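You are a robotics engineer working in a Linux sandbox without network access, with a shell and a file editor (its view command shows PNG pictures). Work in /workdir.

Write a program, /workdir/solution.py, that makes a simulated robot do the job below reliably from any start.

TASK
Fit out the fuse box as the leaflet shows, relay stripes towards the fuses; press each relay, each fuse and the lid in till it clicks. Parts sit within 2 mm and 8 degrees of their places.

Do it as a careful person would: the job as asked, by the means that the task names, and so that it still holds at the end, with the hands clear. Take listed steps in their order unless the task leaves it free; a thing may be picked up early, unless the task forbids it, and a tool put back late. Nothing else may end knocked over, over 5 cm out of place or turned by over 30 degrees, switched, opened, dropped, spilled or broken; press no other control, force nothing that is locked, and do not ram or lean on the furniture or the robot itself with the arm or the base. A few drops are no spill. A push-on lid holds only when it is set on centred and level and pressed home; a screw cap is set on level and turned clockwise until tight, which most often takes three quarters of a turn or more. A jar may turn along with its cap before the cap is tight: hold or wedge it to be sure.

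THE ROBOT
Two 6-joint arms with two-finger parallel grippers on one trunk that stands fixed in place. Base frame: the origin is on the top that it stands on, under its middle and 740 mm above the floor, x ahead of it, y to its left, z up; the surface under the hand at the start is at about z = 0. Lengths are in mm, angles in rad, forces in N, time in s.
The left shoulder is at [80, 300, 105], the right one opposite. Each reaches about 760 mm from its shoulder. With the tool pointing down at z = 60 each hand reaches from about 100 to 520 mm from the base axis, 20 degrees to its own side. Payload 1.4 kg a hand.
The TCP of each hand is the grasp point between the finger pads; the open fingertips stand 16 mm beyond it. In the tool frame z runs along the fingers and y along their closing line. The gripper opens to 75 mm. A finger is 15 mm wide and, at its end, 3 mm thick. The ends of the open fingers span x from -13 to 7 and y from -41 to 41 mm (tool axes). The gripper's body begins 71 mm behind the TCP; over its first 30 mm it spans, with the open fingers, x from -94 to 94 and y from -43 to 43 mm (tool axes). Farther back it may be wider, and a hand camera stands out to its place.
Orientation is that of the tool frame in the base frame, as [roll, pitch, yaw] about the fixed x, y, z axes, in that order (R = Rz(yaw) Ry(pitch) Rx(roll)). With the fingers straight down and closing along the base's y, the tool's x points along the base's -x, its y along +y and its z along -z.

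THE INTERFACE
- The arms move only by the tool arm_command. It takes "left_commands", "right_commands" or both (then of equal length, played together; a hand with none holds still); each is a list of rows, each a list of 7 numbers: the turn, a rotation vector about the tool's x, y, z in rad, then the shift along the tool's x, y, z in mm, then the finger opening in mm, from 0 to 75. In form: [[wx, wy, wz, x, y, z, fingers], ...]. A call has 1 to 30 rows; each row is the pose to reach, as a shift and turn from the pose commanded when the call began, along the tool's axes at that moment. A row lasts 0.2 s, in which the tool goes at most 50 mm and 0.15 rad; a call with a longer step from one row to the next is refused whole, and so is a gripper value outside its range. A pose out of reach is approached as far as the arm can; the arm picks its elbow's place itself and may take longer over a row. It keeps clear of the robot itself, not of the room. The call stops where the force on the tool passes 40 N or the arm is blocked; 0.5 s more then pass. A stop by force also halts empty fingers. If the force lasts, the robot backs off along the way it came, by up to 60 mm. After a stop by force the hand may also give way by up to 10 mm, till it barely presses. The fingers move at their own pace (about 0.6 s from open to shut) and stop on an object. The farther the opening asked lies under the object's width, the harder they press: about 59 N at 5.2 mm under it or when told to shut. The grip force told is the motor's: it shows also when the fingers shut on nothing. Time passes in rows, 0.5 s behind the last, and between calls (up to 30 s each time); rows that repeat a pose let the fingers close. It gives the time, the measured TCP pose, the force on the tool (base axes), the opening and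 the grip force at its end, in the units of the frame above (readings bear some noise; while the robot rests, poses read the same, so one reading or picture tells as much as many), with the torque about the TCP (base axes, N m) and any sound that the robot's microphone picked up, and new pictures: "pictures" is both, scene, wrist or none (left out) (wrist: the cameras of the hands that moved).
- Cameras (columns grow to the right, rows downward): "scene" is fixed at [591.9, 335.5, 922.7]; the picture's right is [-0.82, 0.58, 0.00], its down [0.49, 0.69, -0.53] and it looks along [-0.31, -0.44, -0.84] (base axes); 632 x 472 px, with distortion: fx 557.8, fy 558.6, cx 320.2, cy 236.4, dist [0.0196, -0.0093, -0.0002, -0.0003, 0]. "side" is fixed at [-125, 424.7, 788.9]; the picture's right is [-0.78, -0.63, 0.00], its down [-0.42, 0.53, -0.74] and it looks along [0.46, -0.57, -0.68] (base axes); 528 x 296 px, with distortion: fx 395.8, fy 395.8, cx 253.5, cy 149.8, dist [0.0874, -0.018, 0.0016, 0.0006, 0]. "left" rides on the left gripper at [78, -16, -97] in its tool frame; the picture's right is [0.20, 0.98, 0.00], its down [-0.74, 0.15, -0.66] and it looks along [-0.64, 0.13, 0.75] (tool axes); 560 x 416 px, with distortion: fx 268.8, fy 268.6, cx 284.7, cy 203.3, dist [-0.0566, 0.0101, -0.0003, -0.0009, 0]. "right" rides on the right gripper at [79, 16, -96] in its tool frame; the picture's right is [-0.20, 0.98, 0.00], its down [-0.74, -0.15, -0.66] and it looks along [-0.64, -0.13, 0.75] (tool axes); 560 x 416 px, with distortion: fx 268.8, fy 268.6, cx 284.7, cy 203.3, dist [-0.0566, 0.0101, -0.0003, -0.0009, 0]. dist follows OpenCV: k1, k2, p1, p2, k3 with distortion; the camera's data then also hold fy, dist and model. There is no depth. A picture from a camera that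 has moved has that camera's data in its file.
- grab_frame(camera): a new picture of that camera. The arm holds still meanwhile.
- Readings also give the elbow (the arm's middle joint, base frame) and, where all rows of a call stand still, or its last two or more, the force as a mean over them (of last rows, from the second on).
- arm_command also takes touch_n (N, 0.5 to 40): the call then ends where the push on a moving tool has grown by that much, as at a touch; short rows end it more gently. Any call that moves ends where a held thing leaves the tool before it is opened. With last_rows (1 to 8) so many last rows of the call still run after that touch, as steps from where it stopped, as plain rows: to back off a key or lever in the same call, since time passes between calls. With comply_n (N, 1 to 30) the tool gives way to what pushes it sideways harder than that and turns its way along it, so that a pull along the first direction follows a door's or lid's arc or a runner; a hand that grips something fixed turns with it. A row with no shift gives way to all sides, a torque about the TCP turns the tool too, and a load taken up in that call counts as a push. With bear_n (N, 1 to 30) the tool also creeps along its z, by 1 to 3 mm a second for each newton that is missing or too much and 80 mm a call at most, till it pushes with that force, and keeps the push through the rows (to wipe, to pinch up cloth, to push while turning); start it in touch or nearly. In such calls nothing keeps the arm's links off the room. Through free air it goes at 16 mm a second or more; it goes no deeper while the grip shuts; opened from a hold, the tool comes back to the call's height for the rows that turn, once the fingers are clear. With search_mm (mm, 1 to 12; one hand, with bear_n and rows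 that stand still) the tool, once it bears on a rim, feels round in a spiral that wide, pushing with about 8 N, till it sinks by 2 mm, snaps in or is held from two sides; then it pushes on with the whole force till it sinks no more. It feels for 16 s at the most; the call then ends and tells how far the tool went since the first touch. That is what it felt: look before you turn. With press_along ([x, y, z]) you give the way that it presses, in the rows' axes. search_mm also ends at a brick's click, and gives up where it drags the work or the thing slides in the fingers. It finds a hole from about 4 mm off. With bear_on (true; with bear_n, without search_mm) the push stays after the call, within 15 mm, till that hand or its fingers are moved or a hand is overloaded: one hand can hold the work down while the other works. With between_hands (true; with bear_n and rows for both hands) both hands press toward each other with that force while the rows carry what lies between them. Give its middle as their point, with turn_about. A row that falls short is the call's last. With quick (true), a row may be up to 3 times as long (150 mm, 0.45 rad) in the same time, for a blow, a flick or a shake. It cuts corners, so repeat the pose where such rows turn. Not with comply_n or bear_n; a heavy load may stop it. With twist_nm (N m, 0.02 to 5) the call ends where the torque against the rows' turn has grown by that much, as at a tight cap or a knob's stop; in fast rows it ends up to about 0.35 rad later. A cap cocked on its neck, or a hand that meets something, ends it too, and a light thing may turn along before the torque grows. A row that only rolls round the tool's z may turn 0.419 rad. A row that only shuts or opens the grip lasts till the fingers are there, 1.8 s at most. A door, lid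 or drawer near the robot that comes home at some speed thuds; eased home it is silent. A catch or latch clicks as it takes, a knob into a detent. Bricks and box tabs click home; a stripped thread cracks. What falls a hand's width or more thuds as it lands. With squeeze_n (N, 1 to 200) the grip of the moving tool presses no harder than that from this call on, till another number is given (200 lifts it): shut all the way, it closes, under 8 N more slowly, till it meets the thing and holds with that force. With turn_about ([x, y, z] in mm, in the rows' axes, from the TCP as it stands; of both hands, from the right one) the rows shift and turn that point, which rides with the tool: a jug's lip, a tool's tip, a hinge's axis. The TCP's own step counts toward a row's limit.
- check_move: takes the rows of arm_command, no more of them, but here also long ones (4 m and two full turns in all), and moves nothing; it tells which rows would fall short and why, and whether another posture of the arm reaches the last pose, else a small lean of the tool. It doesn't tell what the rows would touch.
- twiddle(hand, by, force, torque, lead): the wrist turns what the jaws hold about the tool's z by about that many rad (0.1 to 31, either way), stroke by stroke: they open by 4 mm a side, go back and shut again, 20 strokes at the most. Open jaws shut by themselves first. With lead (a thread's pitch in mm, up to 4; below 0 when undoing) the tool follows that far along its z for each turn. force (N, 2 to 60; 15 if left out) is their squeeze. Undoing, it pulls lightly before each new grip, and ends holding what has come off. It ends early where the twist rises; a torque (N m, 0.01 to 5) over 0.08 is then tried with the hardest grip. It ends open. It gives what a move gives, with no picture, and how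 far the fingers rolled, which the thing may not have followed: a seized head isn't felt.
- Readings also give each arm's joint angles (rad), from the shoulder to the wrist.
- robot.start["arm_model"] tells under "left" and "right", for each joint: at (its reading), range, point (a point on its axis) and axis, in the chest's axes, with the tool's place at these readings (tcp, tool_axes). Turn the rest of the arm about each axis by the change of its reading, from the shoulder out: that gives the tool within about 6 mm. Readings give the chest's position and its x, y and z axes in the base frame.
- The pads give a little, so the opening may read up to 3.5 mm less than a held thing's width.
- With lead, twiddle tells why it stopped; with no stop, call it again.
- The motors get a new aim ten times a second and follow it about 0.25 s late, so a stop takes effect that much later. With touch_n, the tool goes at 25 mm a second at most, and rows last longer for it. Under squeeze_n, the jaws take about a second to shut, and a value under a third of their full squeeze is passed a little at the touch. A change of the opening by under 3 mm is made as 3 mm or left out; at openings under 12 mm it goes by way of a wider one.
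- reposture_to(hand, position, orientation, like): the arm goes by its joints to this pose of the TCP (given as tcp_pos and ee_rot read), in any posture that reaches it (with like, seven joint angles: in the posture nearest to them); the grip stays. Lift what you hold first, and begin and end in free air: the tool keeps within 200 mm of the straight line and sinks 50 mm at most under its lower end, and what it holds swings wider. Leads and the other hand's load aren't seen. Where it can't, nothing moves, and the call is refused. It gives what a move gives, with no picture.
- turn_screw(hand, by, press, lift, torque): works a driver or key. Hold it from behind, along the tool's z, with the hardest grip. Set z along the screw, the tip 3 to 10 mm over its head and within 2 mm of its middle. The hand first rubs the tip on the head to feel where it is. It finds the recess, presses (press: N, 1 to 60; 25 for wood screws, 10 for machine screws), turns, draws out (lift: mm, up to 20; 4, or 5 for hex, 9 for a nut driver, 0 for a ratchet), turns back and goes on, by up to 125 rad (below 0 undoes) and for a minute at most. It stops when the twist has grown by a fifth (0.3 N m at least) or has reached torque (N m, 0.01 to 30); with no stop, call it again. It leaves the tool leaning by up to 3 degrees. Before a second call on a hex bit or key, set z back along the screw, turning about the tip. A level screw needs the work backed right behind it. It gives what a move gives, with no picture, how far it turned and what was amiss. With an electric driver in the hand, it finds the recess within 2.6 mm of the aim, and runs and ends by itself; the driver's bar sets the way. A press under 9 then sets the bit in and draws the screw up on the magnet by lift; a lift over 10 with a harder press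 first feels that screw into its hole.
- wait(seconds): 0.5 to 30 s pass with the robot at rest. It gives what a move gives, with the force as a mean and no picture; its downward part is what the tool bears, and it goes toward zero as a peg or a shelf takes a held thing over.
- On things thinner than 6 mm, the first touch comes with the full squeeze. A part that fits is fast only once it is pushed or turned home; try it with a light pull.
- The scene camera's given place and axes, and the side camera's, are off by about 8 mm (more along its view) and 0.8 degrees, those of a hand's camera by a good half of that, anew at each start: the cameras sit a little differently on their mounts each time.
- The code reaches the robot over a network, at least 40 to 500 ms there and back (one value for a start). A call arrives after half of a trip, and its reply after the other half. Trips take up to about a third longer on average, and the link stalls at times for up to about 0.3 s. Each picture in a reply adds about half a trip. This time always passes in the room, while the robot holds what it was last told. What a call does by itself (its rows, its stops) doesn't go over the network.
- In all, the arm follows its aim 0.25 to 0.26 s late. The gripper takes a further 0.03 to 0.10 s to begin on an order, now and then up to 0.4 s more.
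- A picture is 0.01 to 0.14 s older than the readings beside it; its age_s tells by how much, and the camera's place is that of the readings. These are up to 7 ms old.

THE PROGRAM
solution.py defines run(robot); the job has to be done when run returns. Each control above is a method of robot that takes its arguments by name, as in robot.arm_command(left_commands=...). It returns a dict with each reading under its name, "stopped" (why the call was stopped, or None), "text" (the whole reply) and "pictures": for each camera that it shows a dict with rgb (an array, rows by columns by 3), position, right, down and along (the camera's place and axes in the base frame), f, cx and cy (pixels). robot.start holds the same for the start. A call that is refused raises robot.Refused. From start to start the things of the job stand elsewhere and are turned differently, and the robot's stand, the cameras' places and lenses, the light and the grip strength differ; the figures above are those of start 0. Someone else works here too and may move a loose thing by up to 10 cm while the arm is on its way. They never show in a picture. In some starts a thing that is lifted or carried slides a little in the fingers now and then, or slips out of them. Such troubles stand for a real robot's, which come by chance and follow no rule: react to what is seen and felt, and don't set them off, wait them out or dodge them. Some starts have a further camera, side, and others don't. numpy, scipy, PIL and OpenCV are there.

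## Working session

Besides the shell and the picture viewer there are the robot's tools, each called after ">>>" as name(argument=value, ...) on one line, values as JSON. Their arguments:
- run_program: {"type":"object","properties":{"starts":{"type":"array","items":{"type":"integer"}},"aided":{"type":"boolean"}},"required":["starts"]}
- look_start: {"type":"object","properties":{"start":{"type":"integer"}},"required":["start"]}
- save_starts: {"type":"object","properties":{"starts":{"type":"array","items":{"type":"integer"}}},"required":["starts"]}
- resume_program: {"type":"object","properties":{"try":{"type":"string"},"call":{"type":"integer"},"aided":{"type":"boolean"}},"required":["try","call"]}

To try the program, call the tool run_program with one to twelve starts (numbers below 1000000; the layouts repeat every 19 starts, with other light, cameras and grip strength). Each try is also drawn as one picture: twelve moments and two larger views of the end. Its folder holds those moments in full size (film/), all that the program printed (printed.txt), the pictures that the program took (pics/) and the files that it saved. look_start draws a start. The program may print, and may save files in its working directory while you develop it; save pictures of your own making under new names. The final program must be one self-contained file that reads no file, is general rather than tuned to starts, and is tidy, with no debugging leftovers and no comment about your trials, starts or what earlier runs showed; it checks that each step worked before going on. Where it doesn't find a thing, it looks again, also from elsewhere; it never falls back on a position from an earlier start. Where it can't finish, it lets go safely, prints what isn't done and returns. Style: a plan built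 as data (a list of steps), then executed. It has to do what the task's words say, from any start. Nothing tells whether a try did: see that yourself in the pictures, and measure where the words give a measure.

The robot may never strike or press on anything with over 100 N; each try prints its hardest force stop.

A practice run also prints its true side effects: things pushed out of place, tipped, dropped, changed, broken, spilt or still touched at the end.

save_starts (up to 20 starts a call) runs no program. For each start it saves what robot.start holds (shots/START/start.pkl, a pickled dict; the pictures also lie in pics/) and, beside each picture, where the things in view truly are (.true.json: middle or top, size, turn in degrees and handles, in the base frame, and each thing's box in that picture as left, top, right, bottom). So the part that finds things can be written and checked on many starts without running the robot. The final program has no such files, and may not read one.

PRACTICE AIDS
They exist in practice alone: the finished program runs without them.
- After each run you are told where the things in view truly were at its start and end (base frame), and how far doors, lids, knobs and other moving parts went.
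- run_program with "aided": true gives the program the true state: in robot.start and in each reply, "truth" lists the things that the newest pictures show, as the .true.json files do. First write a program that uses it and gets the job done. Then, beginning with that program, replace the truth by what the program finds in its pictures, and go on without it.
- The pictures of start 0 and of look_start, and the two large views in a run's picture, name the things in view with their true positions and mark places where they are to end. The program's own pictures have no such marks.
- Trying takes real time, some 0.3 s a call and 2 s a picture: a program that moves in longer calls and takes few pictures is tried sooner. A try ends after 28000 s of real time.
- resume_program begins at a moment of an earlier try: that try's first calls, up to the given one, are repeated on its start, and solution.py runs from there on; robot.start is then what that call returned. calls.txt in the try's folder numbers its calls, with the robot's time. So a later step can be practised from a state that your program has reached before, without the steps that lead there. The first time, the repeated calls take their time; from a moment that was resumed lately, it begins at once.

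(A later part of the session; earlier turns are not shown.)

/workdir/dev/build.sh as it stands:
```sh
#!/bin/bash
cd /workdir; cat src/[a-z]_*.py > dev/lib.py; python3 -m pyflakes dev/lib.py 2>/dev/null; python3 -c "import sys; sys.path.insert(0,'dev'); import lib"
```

View /workdir/v/a.png

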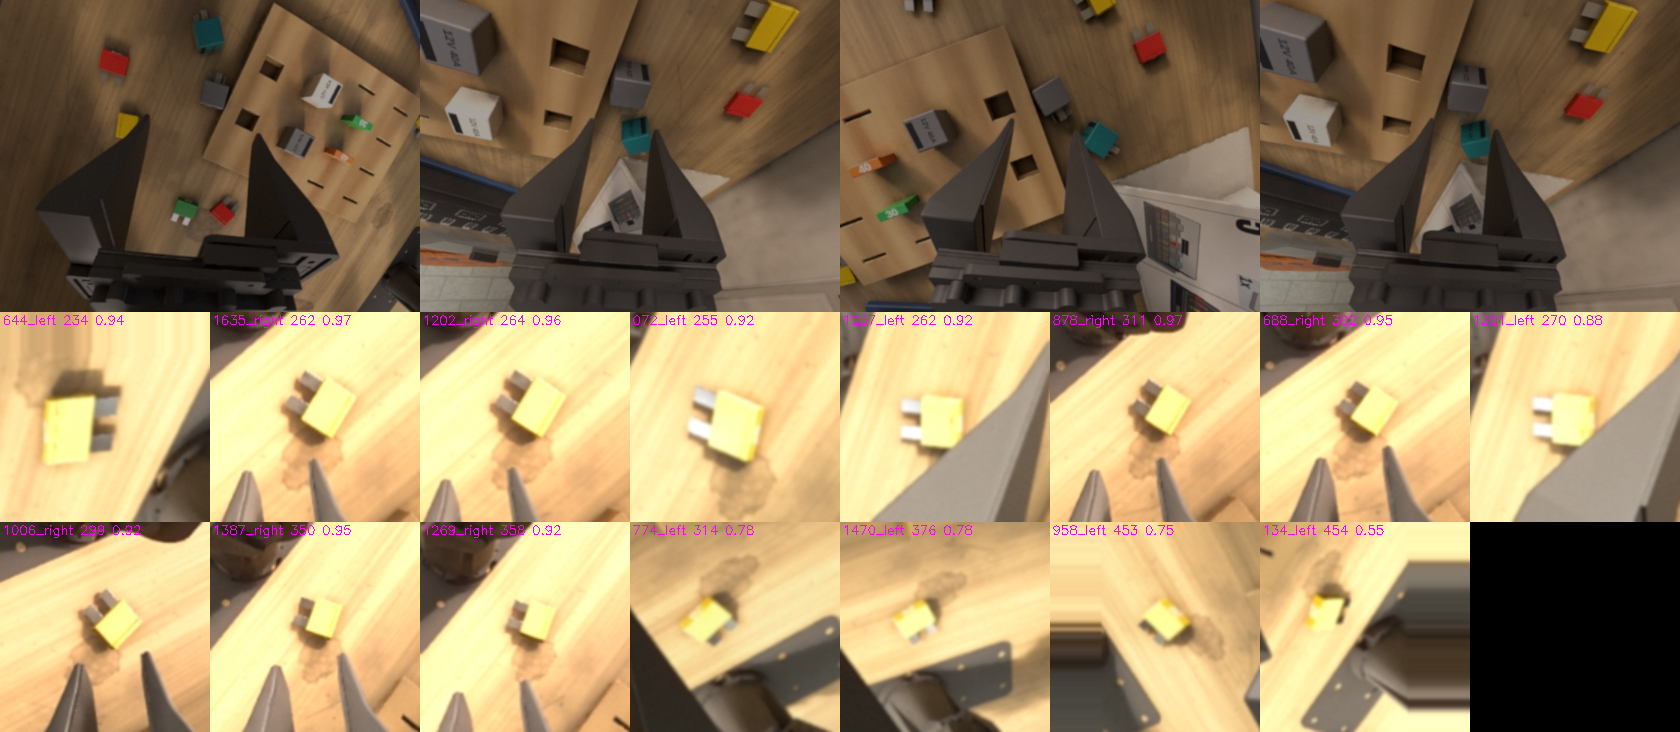

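```bash
cd /workdir; cat src/c_thing.py; cat dev/e.sh; cat dev/t_parts.py
```

```text
# ------------------------------------------------------- the parts in a picture

# Each colour as a wedge of tones: where it points, its way and spread in degrees, and its least depth.
HUES = {"red": ((0.03, -0.08), 34, 12, 0.42), "orange": ((0.15, 0.2), 65, 14, 0.4),
        "yellow": ((0.06, 0.1), 89, 11, 0.53), "green": ((0.4, 0.2), 177, 18, 0.62),
        "teal": ((0.05, 0.15), 213, 14, 0.25), "blue": ((0.05, 0.15), 245, 14, 0.45)}
# What has no hue: its range of lightness, and how much like wood it may look.
SHADES = {"black": (-9, -0.45, 0.4), "grey": (-1.0, 9, 0.24), "white": (-1.0, 9, 0.24), "metal": (-9, 9, 0.24)}


def ramp(x, start, end):
    return np.clip((x - start) / (end - start), 0, 1)


def warmth(tones):
    """How far tones lie from grey towards the colour of wood."""
    return 0.4 * tones[..., 0] + 0.92 * tones[..., 1]


def likeness(tones, colour):
    """How much tones look like a colour, from 0 to 1."""
    if colour in SHADES:
        red, warm, light = np.moveaxis(tones, -1, 0)
        low, high, warmest = SHADES[colour]
        plain = ramp(warmth(tones), warmest, warmest - 0.14) * ramp(np.hypot(red, warm), 0.45, 0.3)
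        return plain * ramp(light, low - 0.15, low + 0.15) * ramp(light, high + 0.15, high - 0.15)
    tip, hue, width, least = HUES[colour]
    red, warm = np.moveaxis(tones[..., :2] - np.float32(tip), -1, 0)
    off = abs((np.degrees(np.arctan2(warm, red)) - hue + 180) % 360 - 180)
    return ramp(off, 1.3 * width, 0.7 * width) * ramp(np.hypot(red, warm), 0.75 * least, 1.25 * least)


def own_likeness(tones, colour, held):
    """As likeness; the shade of a hand leaves less to tell a held thing's colour by."""
    if not held:
        return likeness(tones, colour)
    return 0.3 + 0.7 * likeness(tones, "metal" if colour in ("grey", "white") else colour)


class Cuboid:
    """Points on the twelve edges of a body that stands on its frame's xy plane."""

    def __init__(self, size, rounding):
        self.half, self.rounding = np.array(size) / 2, rounding
        self.middle = np.array([0, 0, self.half[2]])
        signs, ways, places = [], [], []
        for axis, a, b in itertools.product(range(3), (-1, 1), (-1, 1)):
            for t in np.linspace(-1, 1, 2 + min(int(size[axis] / 4), 10)) * (self.half[axis] - 2):
                signs.append(np.roll([0, a, b], axis))
                ways.append(np.eye(3)[axis])
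                places.append(ways[-1] * t)
        self.signs, self.ways = np.array(signs), np.array(ways)
        self.points = self.middle + self.signs * (self.half - rounding) + places
        self.rim = self.points + 0.5 * self.signs * [1, 0, 1]  # just outside it, where no finger touches it

    def outline(self, picture, frames, edges="outline"):
        """For each frame: the edges' pixels, their outward normals, and their share in the picture.

        The `edges` are those of the "outline", those of the "upper" face, or the "creases" between faces.
        """
        seen = inv(picture.pose) @ frames
        eyes = inv(seen)[..., None, :3, 3] - self.middle
        facing = (self.signs * eyes > self.half - self.rounding).sum(-1)
        up = np.round(frames[..., 2:3, :3]) * (edges == "upper")
        chosen = (self.signs * up).sum(-1) > 0 if edges == "upper" else facing == 1 + (edges == "creases")
        local = place(seen, self.points)
        at = picture.project(local)
        along = picture.project(place(seen, self.points + self.ways)) - at
        lengths = np.linalg.norm(along, axis=-1) + 1e-9
        normals = along[..., ::-1] * [1, -1] / lengths[..., None]
        outward = at - picture.project(place(seen, self.middle + up * self.half))
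        normals *= np.sign((outward * normals).sum(-1))[..., None]
        scale = picture.focal[0] / np.maximum(local[..., 2], 30)
        return at + normals * (self.rounding * scale)[..., None], normals, chosen * np.minimum(lengths / scale, 1)


SHAPES = {"fuse": Cuboid(BODY["fuse"], 0.3), "relay": Cuboid(BODY["relay"], 1.0), "lid": Cuboid(BODY["lid"], 1.2)}


def outline_scores(picture, kind, colour, frames, shown=None, held=False, edges="outline"):
    """How well a body's outline fits the picture at each of the frames, from 0 to 1."""
    at, normals, shares = SHAPES[kind].outline(picture, frames, edges)
    shares = shares * (sample(picture.free, at) if shown is None else shown)
    inner, outer = (sample(picture.tones, at + step * normals) for step in (-2, 2))
    contrast = ramp(np.linalg.norm((inner - outer) * np.float32([1, 1, 0.6]), axis=-1), 0.03, 0.3)
    spill = (0.3 if colour in SHADES else 0.8) * likeness(outer, colour)
    fits = own_likeness(inner, colour, held) * contrast * (1 - spill)
    return (fits * shares).sum(-1) / np.maximum(shares.sum(-1), 12)


def crease_scores(picture, kind, frames, shown):
    """How clearly the picture shows a body's creases at each of the frames, from 0 to 1."""
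    at, normals, shares = SHAPES[kind].outline(picture, frames, "creases")
    inner, outer = (sample(picture.tones, at + step * normals)[..., 2] for step in (-4, 2))
    return (ramp(abs(inner - outer), 0.05, 0.4) * shares * shown).sum(-1) / np.maximum((shares * shown).sum(-1), 8)


FIXED = 1e-4  # the spread of what a fit is to leave alone


def fit_outline(picture, kind, colour, T, spread, axes, held=False):
    """Moves the frame T onto the body's outline, by about `spread` along `axes`; also gives the share that fits."""
    shape, x, spread = SHAPES[kind], np.zeros(7), np.r_[spread, 0.3]  # the last: pixels by which blur widens it
    image = blur(picture.rgb.astype(np.float32), 0.5)

    def moved(x):
        return T @ axes @ frame(x) @ inv(axes)

    for reach in (2.5, 1.5):
        at, normals, shares = shape.outline(picture, moved(x))
        used = (shares > 0.15) & picture.sees(shape.rim, moved(x))
        if used.sum() < 8:
            return T, 0.0
        at, normals, shares = at[used], normals[used], shares[used]
        cut = profiles(image, at, normals, reach + 1.25)
        offsets, heights = peaks(np.linalg.norm(cut[:, 6:] - cut[:, :-6], axis=-1))
        goal = at + normals * offsets[:, None]
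        own = own_likeness(sample(picture.tones, (goal - 2.5 * normals)[None])[0], colour, held)
        weights = ramp(heights, 4, 14) * ramp(own, 0.05, 0.4) * (abs(offsets) < reach + 0.25)

        def misses(x):
            seen = shape.outline(picture, moved(x))[0][used]
            return np.r_[(((seen - goal) * normals).sum(1) + x[6]) * weights * np.sqrt(shares), 0.6 * x / spread]

        fit = least_squares(misses, x, loss=edge_loss(len(goal)), f_scale=reach / 3, x_scale=spread, max_nfev=10)
        x = fit.x
    return moved(x), np.average(weights * (abs(fit.fun[:-7]) < 0.8), weights=shares)


def rests(kind):
    """The ways in which a part can rest, as frames from the point of the surface under its body."""
    thick, _, tall = BODY[kind]
    return {"flat": shift(tall / 2, 0, thick / 2) @ turn(1, -math.pi / 2), "sunk": np.eye(4),
            "upright": shift(z=PINS[kind]), "inverted": shift(z=tall) @ turn(1, math.pi)}


def tones_at(picture, kind, T, points, beside=False):
    """The tones at points of a part; NaN where they are hidden, or not seen `beside` its body."""
    shape, seen = SHAPES[kind], inv(picture.pose) @ T
    body = solid(place(seen, shape.middle + (shape.half - 0.3) * CORNERS))
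    shown = picture.sees(points, T) & ~shaded(place(seen, points) * (2 if beside else 1), [body])
    return np.where(shown[:, None], sample(picture.tones, picture.pixels(points, T)[None])[0], np.nan)


def pin_score(picture, kind, T):
    """How clearly the pins show where the frame puts them, from 0 to 1."""
    x, own, beside = {"fuse": (0, [-8.25, -8.25, 8.25, 8.25], [-15, -1, 1, 15]),
                      "relay": (6, [-6, -2, 2, 6], [-15, -16, 16, 15])}[kind]
    on, off = (tones_at(picture, kind, T, np.stack(grid([x], y, [-4, -6, -8, -10]), -1), True) for y in (own, beside))
    metal = likeness(on, "metal")
    marks = metal * (1 - likeness(off, "metal") + ramp(np.linalg.norm(on - off, axis=1), 0.05, 0.35)) / 2
    return np.nansum(marks) / max(np.isfinite(marks).sum(), 6)


def stripe_scores(picture, T):
    """How much darker than the rest the head of a relay is at the stripe's place, for each quarter turn."""
    points = np.stack(grid(np.linspace(-6, 6, 5), [-10.3, -9.5, -8.7], [BODY["relay"][2]]), -1)
    lights = np.array([tones_at(picture, "relay", T @ turn(2, k * math.pi / 2), points)[:, 2] for k in range(4)])
    counts = np.isfinite(lights).sum(1)
    means = np.where(counts >= 6, np.nansum(lights, 1) / np.maximum(counts, 1), np.nan)
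    if np.isfinite(means).sum() < 3:
        return np.zeros(4)
    return np.nan_to_num([np.nanmin(np.delete(means, k)) - means[k] for k in range(4)])


def find_stripe(picture, T):
    """The true frame of a relay whose head is seen close up near the frame T; None if its stripe doesn't show."""
    x, y, quarters = grid(np.arange(-1.5, 1.6, 0.5), np.arange(-6, 6.1, 0.4), np.arange(4))
    frames = picture.pose @ shift(x, y) @ inv(picture.pose) @ T @ turn(2, quarters * math.pi / 2)

    def light(xs, ys):
        points = np.stack(grid(xs, ys, [BODY["relay"][2]]), -1)
        return sample(picture.tones[..., 2], picture.pixels(points, frames)).mean(1)

    bar = np.max([light([x - 2, x, x + 2], [-10.5, -8.5]) for x in (-7, 0, 7)], 0)
    ends = np.min([light([x], [-10.5, -9.5, -8.5]) for x in (-12.4, 12.4)], 0) - bar
    beside = np.min([light([x - 3, x, x + 3], [-5, -3]) for x in (-5, 5)], 0) - bar
    letters = light(np.arange(-8, 9, 2), [2, 4]) - bar
    scores = np.min([beside, 2 * ends, 3 * letters], 0) + 0.2 * ends
    second, best = np.sort(scores.reshape(-1, 4).max(0))[-2:]
    return frames[scores.argmax()] if best > max(0.18, second + 0.12) else None


def grey_or_white(pictures, T):
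    """The colour of a plain relay, by how much lighter its upper face is than the wood round it."""
    middle, ways = spot(T, SHAPES["relay"].middle), np.linspace(0, 2 * math.pi, 40)
    face = middle + np.stack(grid(*[np.linspace(-9, 9, 7)] * 2, [13]), -1)
    ring = middle + np.c_[45 * np.cos(ways), 45 * np.sin(ways), np.full(40, -13)]
    leads = []
    for picture in pictures:
        own, around = (sample(picture.tones, picture.pixels(points)[None])[0, :, 2] for points in (face, ring))
        wood = around[picture.sees(ring) & (around > -0.6)]
        leads.append(np.percentile(own, 70) - (np.percentile(wood, 60) if len(wood) > 8 else 0.05))
    return "white" if np.mean(leads) > 0.18 else "grey"


def plainness(picture, kind, T):
    """From 0 to 1, how plain the upper face of a lying relay is; it isn't where the pins point up."""
    face = np.stack(grid([14], np.linspace(-9.5, 9.5, 11), np.linspace(4.5, 21.5, 11)), -1)
    if kind != "relay" or abs(T[2, 2]) > 0.7 or not picture.sees(face, T).all():
        return 1.0
    light = sample(picture.tones, picture.pixels(face, T)[None])[0, :, 2]
    return ramp(np.std(light - light @ face @ np.linalg.pinv(face)), 0.115, 0.065)  # a steady rise is only shade


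def way_round(picture, kind, T, pose):
    """Of the turns that leave a resting body's outline alike, the one that its marks bear out, and how clearly."""
    if pose == "inverted" or pose != "flat" and kind != "relay":
        return T, 0.3
    turns, middle = 4 if kind == "relay" else 2, spot(T, SHAPES[kind].middle)
    frames = planar(*middle[:2], np.arange(turns) * 2 * math.pi / turns) @ shift(*-middle[:2]) @ T
    if pose != "flat":
        marks = 0.6 * ramp(stripe_scores(picture, T), 0.05, 0.3)
    else:
        marks = np.array([pin_score(picture, kind, each) for each in frames])
        way = picture.pose[:3, 3] - middle
        for k in np.flatnonzero((frames[:, :3, 2] @ way > 0.25 * np.linalg.norm(way)) & (kind == "relay")):
            marks[k] += 0.15 * ramp(stripe_scores(picture, frames[k]).max(), 0.15, 0.35)
    return frames[marks.argmax()], marks.max() - np.sort(marks)[-2]


def locate(picture, kind, colour, near, poses, slots=()):
    """The frame of a part that rests near a point, in one of the poses or sunk in a slot, and how well it fits."""
    steps, found = np.arange(-9, 9.1, 1.5), []
    x, y, yaw = grid(steps, steps, rad(np.arange(0, 90 if kind == "relay" else 180, 6)))
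    searches = [(pose, planar(near[0] + x, near[1] + y, yaw, near[2]) @ rests(kind)[pose]) for pose in poses]
    searches += [("sunk", slot @ shift(*grid(*[np.arange(-2, 2.1)] * 2))) for slot in slots
                 if np.linalg.norm(slot[:3, 3] - near) < 24 and abs(slot[2, 3] - near[2]) < 1]
    for pose, frames in searches:
        scores = outline_scores(picture, kind, colour, frames)
        if kind == "relay":  # its sides may lie in deep shade
            scores += 0.7 * outline_scores(picture, kind, colour, frames, edges="upper")
        T, _ = fit_resting(picture, kind, colour, frames[scores.argmax()])
        T, mark = way_round(picture, kind, T, pose)
        bonus = np.interp(mark, [0, 0.15, 0.5], [0, 0.35, 0.55])
        found.append((outline_scores(picture, kind, colour, T[None])[0] + bonus, mark, T))
    _, mark, T = max(found, key=lambda each: each[0])
    T, share = fit_resting(picture, kind, colour, T)
    return T, share * ramp(mark, 0, 0.2) * plainness(picture, kind, T)


def fit_resting(picture, kind, colour, T):
    """As fit_outline, for a thing that can only slide and turn on its surface."""
    upward = abs(T[2, :3]) > 0.7
    spread = np.r_[np.where(upward, 0.1, FIXED), np.where(upward, FIXED, 4)]
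    return fit_outline(picture, kind, colour, T, spread, shift(*SHAPES[kind].middle))


def locate_held(picture, thing, tool):
    """The frame on a tool of a thing that may have slid between its pads, and how well it fits."""
    colour, shape, T = thing.colour, SHAPES[thing.kind], tool @ thing.T
    ray = thing.middle - (inv(tool) @ picture.pose)[:3, 3]
    axes = tool @ turn(1, math.atan2(ray[0], ray[2]))  # a slide along their z doesn't show
    slides = np.arange(-12, 12.1, 0.5)
    frames = axes @ shift(slides) @ inv(axes) @ T
    shown = picture.sees(shape.rim, T)
    costs = 0.09 * ramp(abs(slides), 0.5, 2.5) + 0.004 * abs(slides)
    costs -= 0.25 * cv2.dilate(crease_scores(picture, thing.kind, frames, shown)[None], np.ones((1, 7)))[0]
    best = (outline_scores(picture, thing.kind, colour, frames, shown, True) - costs).argmax()
    spread = [FIXED] * 3 + [0.5, 0.3, FIXED]
    slid, stayed = (fit_outline(picture, thing.kind, colour, each, spread, inv(each) @ axes, True)
                    for each in (frames[best], T))
    T, share = slid if slid[1] > stayed[1] + 0.04 * (abs(slides[best]) > 2) else stayed
    return inv(tool) @ T, share


def locate_offered(picture, thing, T):
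    """The frame of a thing that the other hand holds near the frame T, and how well it fits."""
    colour, shape = thing.colour, SHAPES[thing.kind]
    x, y = grid(*[np.arange(-7, 7.1, 1)] * 2)
    frames = picture.pose @ shift(x, y) @ inv(picture.pose) @ T
    shown = picture.sees(shape.points + 0.5 * shape.signs, T)
    T = frames[(outline_scores(picture, thing.kind, colour, frames, shown, True) - 0.015 * np.hypot(x, y)).argmax()]
    return fit_outline(picture, thing.kind, colour, T, [FIXED] * 3 + [1, 1, 0.1], inv(T) @ picture.pose, True)
#!/bin/bash
# runs an edit script from stdin, then builds
cd /workdir/dev; (echo "from ed import *"; cat) > /tmp/edit.py; PYTHONPATH=. python3 /tmp/edit.py && ./build.sh
"""t_parts.py runs [multi|single] : part finding against the truth"""
import sys,pickle,glob,time; sys.path.insert(0,'/workdir/dev')
from lib import *
import lib,wrap,sh
from multiprocessing import Pool
np.set_printoptions(precision=2,suppress=True,linewidth=200)
def state(fn):
    d,n=fn.rsplit('/',1); S=sorted(glob.glob(d+'/*state*')); b=[s for s in S if s.rsplit('/',1)[1]<n[:4]+'z']
    return pickle.load(open(b[-1] if b else S[0],'rb'))[2] if S else None
def crop(p,C,text,T=None,k=None):
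    if T is not None: im=wrap.draw(p,k,T,100,2); c=p.pixels([[0,0,8]],T)[0]; a,b=(p.pixels([[0,0,8],[0,0,-14]],T)); cv2.line(im,(100,100),tuple((100+2*(b-a)).astype(int)),(255,255,0),1)
    else: im=cv2.resize(cv2.getRectSubPix(p.rgb,(100,100),tuple(map(float,p.pixels([C])[0]))),None,fx=2,fy=2,interpolation=cv2.INTER_CUBIC)
    cv2.putText(im,text,(2,12),0,.42,(255,0,0),1); return im[...,::-1]
def one(fn):
    pics,corner,found,holder,box,truth=pickle.load(open(fn,'rb'))
    if (len(pics)>1)!=(sys.argv[2]=='multi'): return []
    job=state(fn)
    if job is None: return []
    job.upset=False; job.holder=holder
    chart=Chart(*TABLE,2) if len(pics)>1 else Chart(corner+139,140,2)
    c0=time.process_time(); parts=job.loose_parts(pics,chart); out=[]; least=0.3 if len(pics)>1 else 0.45
    tag=fn.split('/')[-3][-2:]+' '+fn.split('/')[-1][:4]; used=set()
    if len(pics)>1:
        t0=[x for x in sorted(glob.glob(fn.rsplit('/',1)[0]+'/*loose*'))]
        tp=open(fn.rsplit('/',2)[0]+'/tape.pkl','rb'); N=int(fn.split('/')[-1][:4]); T={}
        try:
            while True:
                n,_,_,r=pickle.load(tp)
                if n>N: break
                for t in r.get('truth') or []:
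                    key=next((k for k in T if k[0]==t['name'] and np.linalg.norm(np.array(T[k]['centre'])-t['centre'])<15),(t['name'],n,len(T))); T[key]=t; t['n']=n
        except EOFError: pass
        truth=[t for t in T.values() if t['n']>N-70]
    for t in truth or []:
        c,k=(t['name'].split()+[''])[:2]
        if k not in('fuse','relay') or t['name'].count(' ')>1 or t['centre'][2]>35: continue
        C=np.array(t['centre'],float)
        m=[p for p in parts if p.colour==c and np.hypot(*(spot(p.T,[0,0,(BODY[k][2]-PINS[k])/2])-C)[:2])<(6 if len(pics)==1 else 16) and (abs(p.T[2,2])>.5)==(C[2]>20) and p.fit>least]
        used|={id(p) for p in m}
        if len(pics)==1 and np.abs(C[:2]-corner-140).max()>(14 if len(sys.argv)>3 else 100): continue
        V=best_views(pics,C)
        if not V: 
            if len(pics)>1: out.append(('unseen',tag+' '+t['name']+str(C),None))
            continue
        if m: out.append(('ok',m[0].fit,None)); continue
        T,s=locate(V[0],k,c,np.r_[C[:2],20*(C[2]>20)],('flat','sunk')[:1+(C[2]>20)])
        out.append(('miss',tag+' '+t['name']+str(C),crop(V[0],C,'%s %s %.2f'%(tag,c,s),T,k)))
    for p in parts:
        if id(p) not in used and p.fit>least and best_views(pics,p.middle):
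            out.append(('false',tag+' %s %.2f'%(p.colour,p.fit)+str(p.middle),crop(best_views(pics,p.middle)[0],0,'%s F %s %.2f'%(tag,p.colour,p.fit),p.T,p.kind)))
    out.append(('cpu',time.process_time()-c0,None))
    return out
if __name__=='__main__':
    fs=sorted(sum([glob.glob(f'/workdir/runs/{r}*/d/*loose*') for r in sys.argv[1].split(',')],[]))
    R=sum(Pool(2).map(one,fs,1),[])
    print(collections.Counter(r[0] for r in R),'fit pct',np.percentile([r[1] for r in R if r[0]=='ok'],[5,25,50]),'cpu',np.mean([r[1] for r in R if r[0]=='cpu']))
    for r in R:
        if r[0]=='unseen': print(r[1])
    for k,o in (('miss','a'),('false','b')):
        ims=[r[2] for r in R if r[0]==k]
        if ims: sh.sheet(ims[::1+len(ims)//33][:32],8,f'/workdir/v/{o}.png')
```

```bash
cd /workdir; cat src/h_plan.py src/i_bench.py
```

```text
# ------------------------------------------------------------ choosing grips

# The tool's frame on a thing. A `ready` grip allows a handover; one with a `way` is for pushing that way.
Grip = collections.namedtuple("Grip", "arm frame width opening ready score way", defaults=[None])
HANDY = np.array([260, 80, 0])  # where the left hand takes things best
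NUDGE, STANDOFF = 35.0, 8.0  # how far a part is pushed, and from how far behind it


def pinch(point, yaw, tilt, roll=0.0):
    """Tool frames with the pads at a point. A negative tilt lowers the camera."""
    return shift(*point) @ turn(2, yaw) @ turn(0, roll) @ DOWN @ turn(1, tilt) @ shift(*-PAD)


def lowest(frames, balls):
    return (place(frames, balls[:, :3])[..., 2] - balls[:, 3]).min(-1)


def table_grips(part):
    """Ways to take a resting part: tool frames, the width between the pads, and which allow a handover."""
    T, (thick, wide, tall), pins = part.T, BODY[part.kind], PINS[part.kind]
    if abs(T[2, 2]) > 0.7:
        tilts = [-50, -45, -40, 25, 30, 35]
        holds = [(1, [0, 0, tall / 2], wide)] + [(0, [0, 0, tall / 2], thick)] * (part.kind == "relay")
    else:
        tilts = [-45, -35, -25, -12, 0, 12, 22, 32]
        blades = (-8, 8) if part.kind == "fuse" else (0,)
        holds = [(1, [0, 0, 6], wide)] + [(2, [0, y, (tall - pins) / 2], tall + pins) for y in blades]
    for axis, point, width in holds:
        across = math.atan2(-T[0, axis], T[1, axis])
        yaw, tilt, roll = grid([across, across + math.pi], rad(tilts), rad([-5, 0, 5]))
        frames = pinch(spot(T, point), yaw, tilt, roll)
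        if abs(T[2, 2]) > 0.7:
            yield frames, width, np.zeros(len(frames), bool), abs(roll)
            continue
        headward = frames[:, :3, 0] @ T[:3, 2] > 0
        ready = (axis == 1) & np.where(headward, tilt > rad(-15), tilt < rad(-20))
        chancy = (axis == 2) * (0.28 if part.kind == "fuse" else 0.1)  # a finger may miss the pins
        for height in ([0.5] if part.kind == "fuse" else [6, 12]):
            drop = lowest(frames, finger_pair(width)) - (T[2, 3] - thick / 2 + height)
            yield shift(z=-drop) @ frames, width, ready, abs(roll) + 0.15 * abs(tilt) + 0.005 * height + chancy


def obstacles(rig, part):
    """The blocks that the fingers must keep clear of at a part: not the one that it lies on."""
    return [(T, half) for T, half in rig.blocks((part,)) + ROBOT if T[2, 3] + abs(T[2, :3]) @ half > part.level + 1]


def choose_grips(rig, part, arms):
    """The grips on a resting part that are in reach and clear of other things, the surest first."""
    blocks, found = obstacles(rig, part), []
    for frames, width, ready, awkward in table_grips(part):
        for arm in arms:
            reach = np.minimum(arm.slack(frames), arm.slack(shift(z=50) @ frames))
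            own = np.flatnonzero(reach > 0.04)
            if not len(own):
                continue
            q = arm.joints(frames[own])
            room = rig.room_at(arm, (part,), alone=True, fingers=False, shy=0)(q)
            ease = 8 * np.minimum(reach[own] - 0.3, 0) + 0.1 * np.minimum(body_room(*arm_balls(arm, q, False)) - 35, 0)
            for play in (7, 4.5, 2.5):
                opening = width + 2 * play
                fingers = finger_pair(opening)
                clear = np.minimum(distance(place(frames[own], fingers[:, :3]), fingers[:, 3], blocks), room / 2)
                scores = np.minimum(clear, play) + ease - 10 * awkward[own]
                found += [Grip(arm, inv(part.T) @ frames[k], width, opening, ready[k] and arm is rig.left, score)
                          for k, score, free in zip(own, scores, clear) if free > 1.2]
    return sorted(found, key=lambda grip: -grip.score)


def grip_ease(rig, part, T):
    """How well a part could be taken if it lay at the frame T."""
    T, part.T = part.T, T
    scores = [grip.score for grip in choose_grips(rig, part, rig.arms)]
    away = np.linalg.norm(part.middle - HANDY)
    part.T = T
    return max(scores, default=-4) - 0.02 * away


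def choose_nudges(rig, part):
    """Places from which shut fingers can push a part to where it is easier to take, the best first."""
    if part.sunk:
        return []
    blocks, fingers, found = obstacles(rig, part), finger_pair(0), []
    points, radii, ease = part.balls()[:, :3], part.balls()[:, 3], grip_ease(rig, part, part.T)
    yaw, tilt, roll = grid(rad(np.arange(0, 360, 20)), rad(np.arange(-45, 36, 10)), rad(np.arange(-40, 41, 20)))
    tools = pinch(part.middle, yaw, tilt, roll)
    tools = shift(z=part.level + 1.5 - lowest(tools, fingers)) @ tools
    for angle in rad(np.arange(0, 360, 15)):
        way = np.array([math.cos(angle), math.sin(angle), 0])
        free = distance(points + np.linspace(0, NUDGE, 5)[:, None, None] * way, radii, blocks)
        level = rig.floor(*(part.middle + NUDGE * way)[:2, None])[0]
        if free.min() < min(free[0], 2) - 2 or not level < part.level + 2:
            continue
        gain = grip_ease(rig, part, shift(*NUDGE * way) @ part.T) - ease
        starts = shift(*-way * (((part.middle - points) @ way + radii).max() + STANDOFF)) @ tools
        ends = shift(*way * (NUDGE + STANDOFF)) @ starts
        for arm in rig.arms:
            own = np.flatnonzero(np.min([arm.slack(T) for T in (starts, ends, shift(z=50) @ starts)], 0) > 0.1)
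            if gain < 0.3 or not len(own):
                continue
            q = arm.joints(np.array([starts[own], ends[own]]))
            room = rig.room_at(arm, alone=True, fingers=False, shy=10)(q).min(0)
            clear = np.min([distance(place(T[own], fingers[:, :3]), fingers[:, 3], near)
                            for T, near in ((starts, blocks + part.blocks()), (ends, blocks))] + [room / 2], 0)
            scores = np.minimum(clear, 6) + 0.7 * gain - np.hypot(tilt, roll)[own]
            found += [(scores[k], Grip(arm, inv(part.T) @ starts[own[k]], 0, 0, False, clear[k], way))
                      for k in np.argsort(-scores)[:3] if clear[k] > 2]
    return [grip for _, grip in sorted(found, key=lambda each: -each[0])]


def beds(rig, arm):
    """Tool frames at which an arm can let go of its part, and the ground under the part, the handiest first."""
    part, blocks = arm.load, rig.blocks() + [lost.blocks()[0] for lost in rig.lost]
    x, y = grid(np.arange(110, 480, 22.0), np.arange(-260, 300, 22.0))
    points = np.c_[x, y, 0 * x + 4][:, None]
    free = np.minimum(np.minimum(distance(points, 0, blocks), distance(points, 55, ROBOT)), 75)
    handy = free - 0.06 * np.hypot(x - HANDY[0], y - HANDY[1]) - 0.03 * np.hypot(x - arm.tool[0, 3], y - arm.tool[1, 3])
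    index, yaw, raised, rolled = grid(np.argsort(-handy)[:40], rad(np.arange(0, 360, 30)),
                                      rad([-60, -30, -20, -10, 0, 10, 20, 30, 45, 60]),
                                      rad([0, 180] if part.kind == "fuse" else [0, 90, 180, 270]))
    grounds = planar(x[index], y[index], yaw)
    frames = grounds @ turn(1, raised) @ rests(part.kind)["flat"] @ turn(2, rolled) @ inv(part.T)
    good = (frames[:, 2, 2] < -0.6) & ((abs(frames[:, 2, 1]) < 0.3) | (part.kind == "fuse"))
    frames, grounds, scores = frames[good], grounds[good], (handy[index] / 15 - 5 * abs(raised) - (raised < 0))[good]
    balls = np.vstack([finger_pair(arm.opening + 16), part.balls()])
    frames = shift(z=1 - lowest(frames, balls)) @ frames
    reach = np.minimum(arm.slack(frames), arm.slack(shift(z=50) @ frames))
    again = [rig.left.slack(grounds @ pinch([5, 0, 5], turned, rad(tilt))) for turned, tilt in ((0, 0), (math.pi, -25))]
    scores += 8 * np.minimum(reach, 0.3) + 8 * np.minimum(np.max(again, 0), 0.4)
    scores += 3 * np.minimum(lowest(frames, HAND_BALLS) / 20, 1)
    scores += np.random.default_rng(rig.routes).normal(0, 0.1, len(scores))
    order = [k for k in np.argsort(-scores) if reach[k] > 0.08][:600]
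    frames, grounds, scores = frames[order], grounds[order], scores[order]
    room = rig.room_at(arm, alone=True, fingers=False)(arm.joints(frames))
    clear = np.minimum(room, distance(place(frames, balls[:, :3]), balls[:, 3], blocks))
    order = [k for k in np.argsort(-scores - np.minimum(clear, 25) / 5) if clear[k] > 6]
    return frames[order], grounds[order]


def choose_bed(rig, arm):
    """The first of the beds from which the left hand could take the part to pass it on, else the very first."""
    frames, grounds = beds(rig, arm)
    if not len(frames):
        raise Trouble("no free place to lay a part on")
    for k in np.sort(np.unique(grounds, axis=0, return_index=True)[1])[:60]:
        grips = choose_grips(rig, Thing(arm.load.colour, grounds[k] @ rests(arm.load.kind)["flat"]), [rig.left])
        if sum(grip.ready and grip.score > 4.5 for grip in grips) > 5:
            return frames[k]
    return frames[0]


def pressing_reach(arm, T, grips):
    """For each grip, how far the joints stay from their limits while a thing is pressed home at the frame T."""
    pressed = np.array([arm.pressing(T @ grip, spot(inv(grip), [0, 0, -5]), 25) for grip in grips])
    return np.min([slack(pressed) + 0.05] + [arm.slack(shift(z=z) @ T @ grips) for z in (-8, 35)], 0)


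def head_grip(arm, kind, socket, closing):
    """The tool's frame on a part, closing along the part's x (0) or y (1), that best reaches its socket."""
    yaw, tilt = grid(rad(np.array([90, 270]) - 90 * closing), rad(np.arange(-30, 21, 5)))
    grips = pinch([0, 0, BODY[kind][2] - 9], yaw, tilt)
    room = body_room(*arm_balls(arm, arm.joints(socket @ grips), False))
    ease = np.fmin(pressing_reach(arm, socket, grips), (room + 30) / 150)
    return grips[np.argmax(np.where(ease > 0.03, np.minimum(ease, 0.3) - 0.5 * abs(tilt + rad(14)), ease - 1))]


def choose_meeting(rig, grips):
    """Where a part is best held for passing it on, with these tool frames on it: low, over bare table."""
    random = np.random.default_rng(rig.routes)
    frames = shift(*random.uniform([120, -150, 90], [420, 250, 260], (20000, 3)).T)
    frames[:, :3, :3] = Rotation.from_quat(random.normal(size=(len(frames), 4))).as_matrix()
    rooms, blocks = [rig.room_at(arm, alone=True) for arm in rig.arms], rig.blocks()
    for _ in range(5):
        tools = [(arm, room, frames @ grip @ shift(z=-back))
                 for arm, room, grip in zip(rig.arms, rooms, grips) for back in (0, 55)]
        scores = np.min([arm.slack(T) for arm, _, T in tools], 0)
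        keep = np.argsort(-(np.minimum(scores, 0.35) - frames[:, 2, 3] / 2500))[:120]
        frames, scores = frames[keep], scores[keep]
        for arm, room, T in tools:
            scores = np.minimum(scores, np.nan_to_num(room(arm.joints(T[keep])) / 100, nan=-9))
        bare = distance(frames[:, None, :3, 3] * [1, 1, 0], 0, blocks)
        stretch = np.maximum(np.hypot(frames[:, 0, 3] - 60, abs(frames[:, 1, 3]) + 300) - 480, 0)
        merits = np.minimum(scores, 0.35) - (frames[:, 2, 3] + stretch) / 1500 + np.minimum(bare, 50) / 800
        order = np.argsort(-merits)[:15]
        best, score = frames[order[0]], scores[order[0]]
        nudges = shift(*random.normal(0, 15, (3, 15 * 40)))
        nudges[:, :3, :3] = Rotation.from_rotvec(random.normal(0, 0.1, (len(nudges), 3))).as_matrix()
        frames = np.vstack([best[None], np.repeat(frames[order], 40, 0) @ nudges])
    return best, score


def lid_grip(rig, lid):
    """The right hand's grip on the lid's handle, and the seat, of two, that it reaches best with it."""
    arm = rig.right
    yaw, tilt = grid(rad([90, 270]), rad(np.arange(-30, 31, 5)))
    grips = pinch([0, 0, 0], yaw, tilt)
    grips = shift(z=1.5 - lowest(grips, finger_pair(0))) @ grips
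    seats = SOCKETS["lid"][0] @ turn(2, [0, math.pi])
    taking = np.minimum(arm.slack(lid.T @ grips), arm.slack(shift(z=35) @ lid.T @ grips))
    reach = np.array([np.minimum(taking, pressing_reach(arm, rig.box @ seat, grips)) for seat in seats])
    way, best = np.unravel_index(np.argmax(np.minimum(reach, 0.3) - 0.3 * abs(tilt + rad(10))), reach.shape)
    return Grip(arm, grips[best], BODY["lid"][0], 36, True, 9), seats[way]


# ------------------------------------------------------- knowing the table

PARK = np.array([-0.5, -0.25, 1.25, 1.35, 1.57, 0])
LOOKS = {"right": [(310, -110), (330, -430), (490, -150), (120, -90)],
         "left": [(330, 110), (120, 110), (280, 350), (510, 300), (510, 90)]}
BLIND_SPOT = block(ROOM, [-200, 410, 0], [110, 900, 200])  # beside the left arm
UNSEEN = [block(ROOM, [170, -800, 0], [800, 800, 72]), block(ROOM, [0, -200, 0], [800, 200, 52])]


class Bench(Rig):
    """The robot and what it knows of the things on its table."""

    def __init__(self, robot):
        super().__init__(robot)
        self.boxes, self.views = [], []  # the places that the box has had, and all views of its print
        self.holder = self.leaflet = self.lid = None
        self.parts = []  # the loose ones
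        self.lost = []  # those that weren't seen again, and may yet be there
        self.seated = []  # with their frames on the box
        self.surveyed = False
        self.upset = False  # whether there has been trouble in this step, so that a part may have fallen
        self.fallen = False  # whether one has, and hasn't been looked for yet

    @property
    def box(self):
        return self.boxes[-1]

    @property
    def edge(self):
        """How far to the left the table is this job's; other things stand beyond."""
        return 520 if self.holder is None else max(self.holder[1, 3] + 340, 450)

    def blocks(self, without=()):
        blocks = [ROBOT[0], BLIND_SPOT, block(ROOM, [-200, self.edge, 0], [900, 1200, 160]),
                  block(ROOM, [300, self.edge + 80, 0], [900, 1200, 300])]
        if not self.surveyed and "unknown" not in without:
            blocks += UNSEEN
        if self.leaflet is not None:
            blocks.append(block(self.leaflet @ turn(1, rad(20)), [-3, -216, -70], [200, 216, 286]))
        elif "unknown" not in without:
            blocks.append(block(shift(465) @ turn(1, rad(20)), [0, -900, -50], [300, 900, 900]))
        return blocks + self.stands() + self.loose(without)

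    def stands(self):
        """The blocks of the holder, and of the box with what is in it."""
        blocks = [] if self.holder is None else [block(self.holder, [-HOLDER[0], -HOLDER[1], 0], HOLDER)]
        if self.boxes:
            blocks += [block(self.box, [-x, -y, -BOX_HEIGHT], [x, y, z]) for x, y, z in ((135, 60, 0), (150, 68, -43))]
            blocks += [block(self.box, [-150, -15, -BOX_HEIGHT], [0, 15, -8])]
            for part in self.seated:
                blocks += [(self.box @ T, half) for T, half in part.blocks()[:1 + (part.kind == "lid")]]
        return blocks

    def loose(self, without):
        """The blocks of the loose things."""
        things = [thing for thing in self.parts + [self.lid] if thing is not None and thing not in without]
        return [each for thing in things for each in thing.blocks()]

    def floor(self, x, y, lid=False):
        """The height at which a loose part, or the lid, would rest; NaN where none is to be looked for."""
        heights = np.zeros_like(x)
        if self.holder is not None:
            heights[within(self.holder, x, y, -np.array(HOLDER[:2]), HOLDER[:2])] = HOLDER[2]
        heights[within(self.box, x, y, [-158, -68], [150, 68])] = np.nan
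        heights[within(self.box, x, y, [-130, -55], [130, 55])] = BOX_HEIGHT if self.upset else np.nan
        for part in self.seated:
            half = SHAPES[part.kind].half[:2] + 7
            heights[within(self.box @ part.T, x, y, -half, half)] = np.nan
        if self.leaflet is not None:
            heights[within(self.leaflet, x, y, [-8, -218], [400, 218])] = np.nan
        if self.lid is not None and not lid:
            heights[within(self.lid.T, x, y, [-66, -141], [66, 141])] = np.nan
        heights[(x < 104) & (abs(y) > 192) | (np.hypot(x, y) < 66) | (y > self.edge - 50)] = np.nan
        heights[(np.hypot(x - 60, abs(y) - 300) > 660) | (y < -570) & (not lid)] = np.nan
        return heights

    def slots(self, kind):
        """The frames of the parts of a kind that the holder could hold."""
        places = [] if self.holder is None else SLOTS[kind]
        return [self.holder @ planar(x, y, math.pi / 2, HOLDER[2]) for x, y, _, _ in places]

    def park(self, arm):
        if abs(arm.q - PARK).max() > 0.08:
            self.travel(arm, arm.links(PARK)[-1], 25)

    def usable(self, picture, box):
        """Which points of the print neither the robot nor a part hides."""
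        bodies = [(box @ T, half) for part in self.seated for T, half in part.blocks()[:1]]
        bodies += [(arm.tool @ T, half) for arm in self.arms if arm.load is not None
                   for T, half in arm.load.blocks()[:1 + (arm.load.kind != "lid")]]
        return copy.copy(picture).screen(bodies, 0.6).sees(PRINT_POINTS, box)

    def view_box(self, arm, picture, play):
        """Learns from a picture where the box is and how the arm errs; tells whether it showed the print."""
        count = 0
        if self.boxes:
            box, count, sharpness = seek_print(picture, self.box, self.usable(picture, self.box), play)
        if not count or count < max(0.6 * self.usable(picture, box).sum(), 60):
            box, count, sharpness = find_box(picture, functools.partial(self.usable, picture))
        if not count:
            return False
        if not self.boxes or np.linalg.norm(place(box - self.box, PRINT_POINTS), axis=1).max() > play:
            self.boxes.append(planar(*box[:2, 3], yaw_of(box), BOX_HEIGHT))
        self.views.append(dict(arm=arm.name, q=arm.q, lag=arm.lag, seen=inv(picture.pose) @ box,
                               place=len(self.boxes) - 1, weight=view_weight(arm.tool, box, sharpness)))
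        self.boxes = calibrate(self.arms, self.boxes, self.views)
        return True

    def find_box(self, arm):
        """Looks for the box where it was, then all over the table; gives the picture that shows it."""
        places = [self.box[:2, 3]] * 2 if self.boxes else []
        postures = []
        for x, y in places + LOOKS["right"] + LOOKS["left"][:2] + [(230, -230), (400, -20)]:
            try:
                self.face(arm, (x, y, 30), (260, 300), 35, postures[:1] if len(places) and len(postures) == 1 else ())
            except Trouble:
                continue
            postures.append(arm.q)
            picture = self.picture(arm)
            if self.view_box(arm, picture, 8 if self.surveyed else 64):
                return picture
        raise Trouble("the box is not to be seen")

    def calibrate(self, arm):
        """Views the print of the box from postures that differ as much as they can; gives the pictures."""
        if not self.boxes:
            self.find_box(arm)
        pictures, good = [], 0
        while good < 7:
            if len(pictures) == 12:
                raise Trouble("too few views of the box")
            self.face(arm, self.box[:3, 3], (200, 260), 45 if good < 2 else 35, [picture.q for picture in pictures])
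            pictures.append(self.picture(arm))
            good += self.view_box(arm, pictures[-1], 64 if good < 3 else 24)
        return pictures

    def look_around(self, arm, pictures):
        """Adds to the pictures what the arm can see of the table; the left one keeps to its side."""
        chart, fresh = Chart(*TABLE, 10), pictures
        x, y = chart.x, chart.y
        reach = (np.hypot(x - 80, y - 200) < 550) & (y < 440) | (np.hypot(x - 220, y + 290) < 250)
        bare = (x > 25) & (np.hypot(x, y) > 75) & ((x > 115) | (abs(y) < 190))
        blind = np.float32(reach & bare & ((y > 0) | (arm is self.right)))
        blind *= np.random.default_rng(self.routes).uniform(0.7, 1, x.shape)
        self.park(self.other(arm))
        for _ in range(14):
            for _, _, worth in chart.views(fresh, 10):
                blind *= ramp(cv2.erode(worth, np.ones((3, 3))), 0.25, 0.06)
            wants, fresh = blur(blind, 4) * (blind > 0.3), []
            if wants.max() < 0.03:
                break
            target = np.array([x.flat[wants.argmax()], y.flat[wants.argmax()], 0])
            try:
                self.face(arm, target, (250, 300, 350), 25)
                fresh.append(self.picture(arm))
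            except Trouble:
                blind[chart.around(target, 45)] = 0
            blind[chart.around(target, 25)] = 0
            pictures += fresh

    def survey(self):
        """Calibrates both arms on the box and finds all things."""
        self.boxes, self.views, pictures = [], [], []
        for arm in self.arms:
            self.fit_camera(arm)
        for arm in (self.right, self.left):
            self.park(self.other(arm))
            pictures += self.calibrate(arm)
        for arm in self.arms:
            self.look_around(arm, pictures)
        for picture in pictures:
            picture.pose = picture.arm.links(picture.q)[-1] @ picture.arm.mount
        misses = [gap(arm.links(view["q"])[-1] @ arm.mount @ view["seen"], self.boxes[view["place"]])[0]
                  for arm in self.arms for view in self.views if view["arm"] == arm.name]
        if np.sort(misses)[-2] > 4:
            raise Trouble("the views of the box disagree")
        self.take_stock(pictures)

    def fit_camera(self, arm):
        """Finds how the camera sits on the hand."""
        self.grip(arm, OPEN)
        fits = [fit_mount([self.picture(arm)], MOUNTS[arm.name], OPEN)]
        for x, y in LOOKS[arm.name]:
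            if fits[-1][1] > 0.55:
                break
            self.park(self.other(arm))
            self.face(arm, (x, y, 0), (300, 340), 35)
            fits.append(fit_mount([self.picture(arm)], MOUNTS[arm.name], OPEN))
        arm.mount = max(fits, key=lambda fit: fit[1])[0]

    def look_again(self):
        """Finds all things anew, from other places than before."""
        self.surveyed, pictures = False, []
        for arm in self.arms:
            self.look_around(arm, pictures)
        self.surveyed = True
        self.take_stock(pictures + [self.find_box(self.right)])
        self.fallen = False

    def take_stock(self, pictures):
        """Finds the things in pictures of the whole table."""
        leaflet, holder, self.lid, self.parts = find_leaflet(pictures), find_holder(pictures), None, []
        self.leaflet = self.leaflet if leaflet is None else leaflet
        self.holder = self.holder if holder is None else holder
        if not any(part.kind == "lid" for part in self.seated):
            self.lid = find_lid(pictures, self.floor)
        wanted = self.wanted()
        for part in self.loose_parts(pictures, Chart(*TABLE, 2)):
            if wanted[part.colour] > 0 or part.fit > 0.55:
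                wanted[part.colour] -= 1
                self.parts.append(part)
        self.surveyed = True

    def wanted(self):
        """How many parts of each colour aren't in the box yet."""
        return collections.Counter(FUSES + RELAYS) - collections.Counter(part.colour for part in self.seated)

    def loose_parts(self, pictures, chart):
        """The parts that the pictures show on a chart, the surest first."""
        found, kept = find_parts(pictures, chart, self.floor, self.slots, list(self.wanted()), self.upset), []
        for part in sorted(found, key=lambda each: -each.fit):
            seated = [Thing(each.colour, self.box @ each.T) for each in self.seated if each.colour == part.colour]
            if part.fit > 0.3 and not any(map(part.near, kept)) and not any(part.near(each, 25) for each in seated):
                kept.append(part)
        return kept

    def inspect(self, part):
        """Looks closely at a part and its neighbours; gives the part as it is found, or None."""
        postures = []
        for arm in (self.left, self.left, self.right):
            try:
                self.park(self.other(arm))
                self.face(arm, part.middle, (170, 200, 240), 20, postures if arm is self.left else ())
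            except Trouble:
                continue
            postures.append(arm.q)
            found = self.loose_parts([self.picture(arm).screen(self.stands(), -1.5)], Chart(part.middle, 140, 2))
            found = [new for new in found if new.fit > 0.45 or len(postures) > 1 and new.agrees(part)]
            self.parts = found + [old for old in self.parts if not any(map(old.near, found))]
            alike = [new for new in found if new.colour == part.colour]
            same = [new for new in alike if new.near(part)]
            if same:
                return same[0]
            if alike and len(postures) > 1:
                break
        self.parts = [old for old in self.parts if old is not part]
        self.lost.append(part)
        return None

    def inspect_lid(self):
        """Looks closely at the lid where it was; failing that, all over the table."""
        arm, postures = self.right, []
        for look in range(4):
            if self.lid is None or look == 2:
                self.look_again()
            if self.lid is None:
                break
            try:
                self.face(arm, self.lid.middle, (200, 240), 20, postures[-1:])
            except Trouble:
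                continue
            postures.append(arm.q)
            picture = self.picture(arm)
            guesses = [lid.T[:3, 3] for lid in (self.lid, find_lid([picture], self.floor)) if lid is not None]
            fits = [locate(picture, "lid", "black", near, ["sunk"]) for near in guesses]
            T, share = max(fits, key=lambda fit: fit[1])
            if share > 0.45:
                self.lid = Thing("black", T)
                return
        raise Trouble("the lid is not to be seen")

    def pick_out(self, colour):
        """A loose part that has just been seen from close by: one that lies on the box, else one of this colour."""
        def ease(part):
            scores = [grip.score + 3 * grip.ready for grip in choose_grips(self, part, self.arms)]
            return max(scores, default=-9) + 10 * min(part.fit, 0.6)

        for search in range(3):
            if search or self.fallen:
                self.upset = self.upset or search > 1
                self.look_again()
            for _ in range(5):
                own = ([part for part in self.parts if part.middle[2] > BOX_HEIGHT]
                       or [part for part in self.parts if part.colour == colour])
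                part = self.inspect(max(own, key=ease)) if own else None
                if part is not None:
                    return part
        raise Trouble(f"no {colour} {KINDS[colour]} is to be seen")
```

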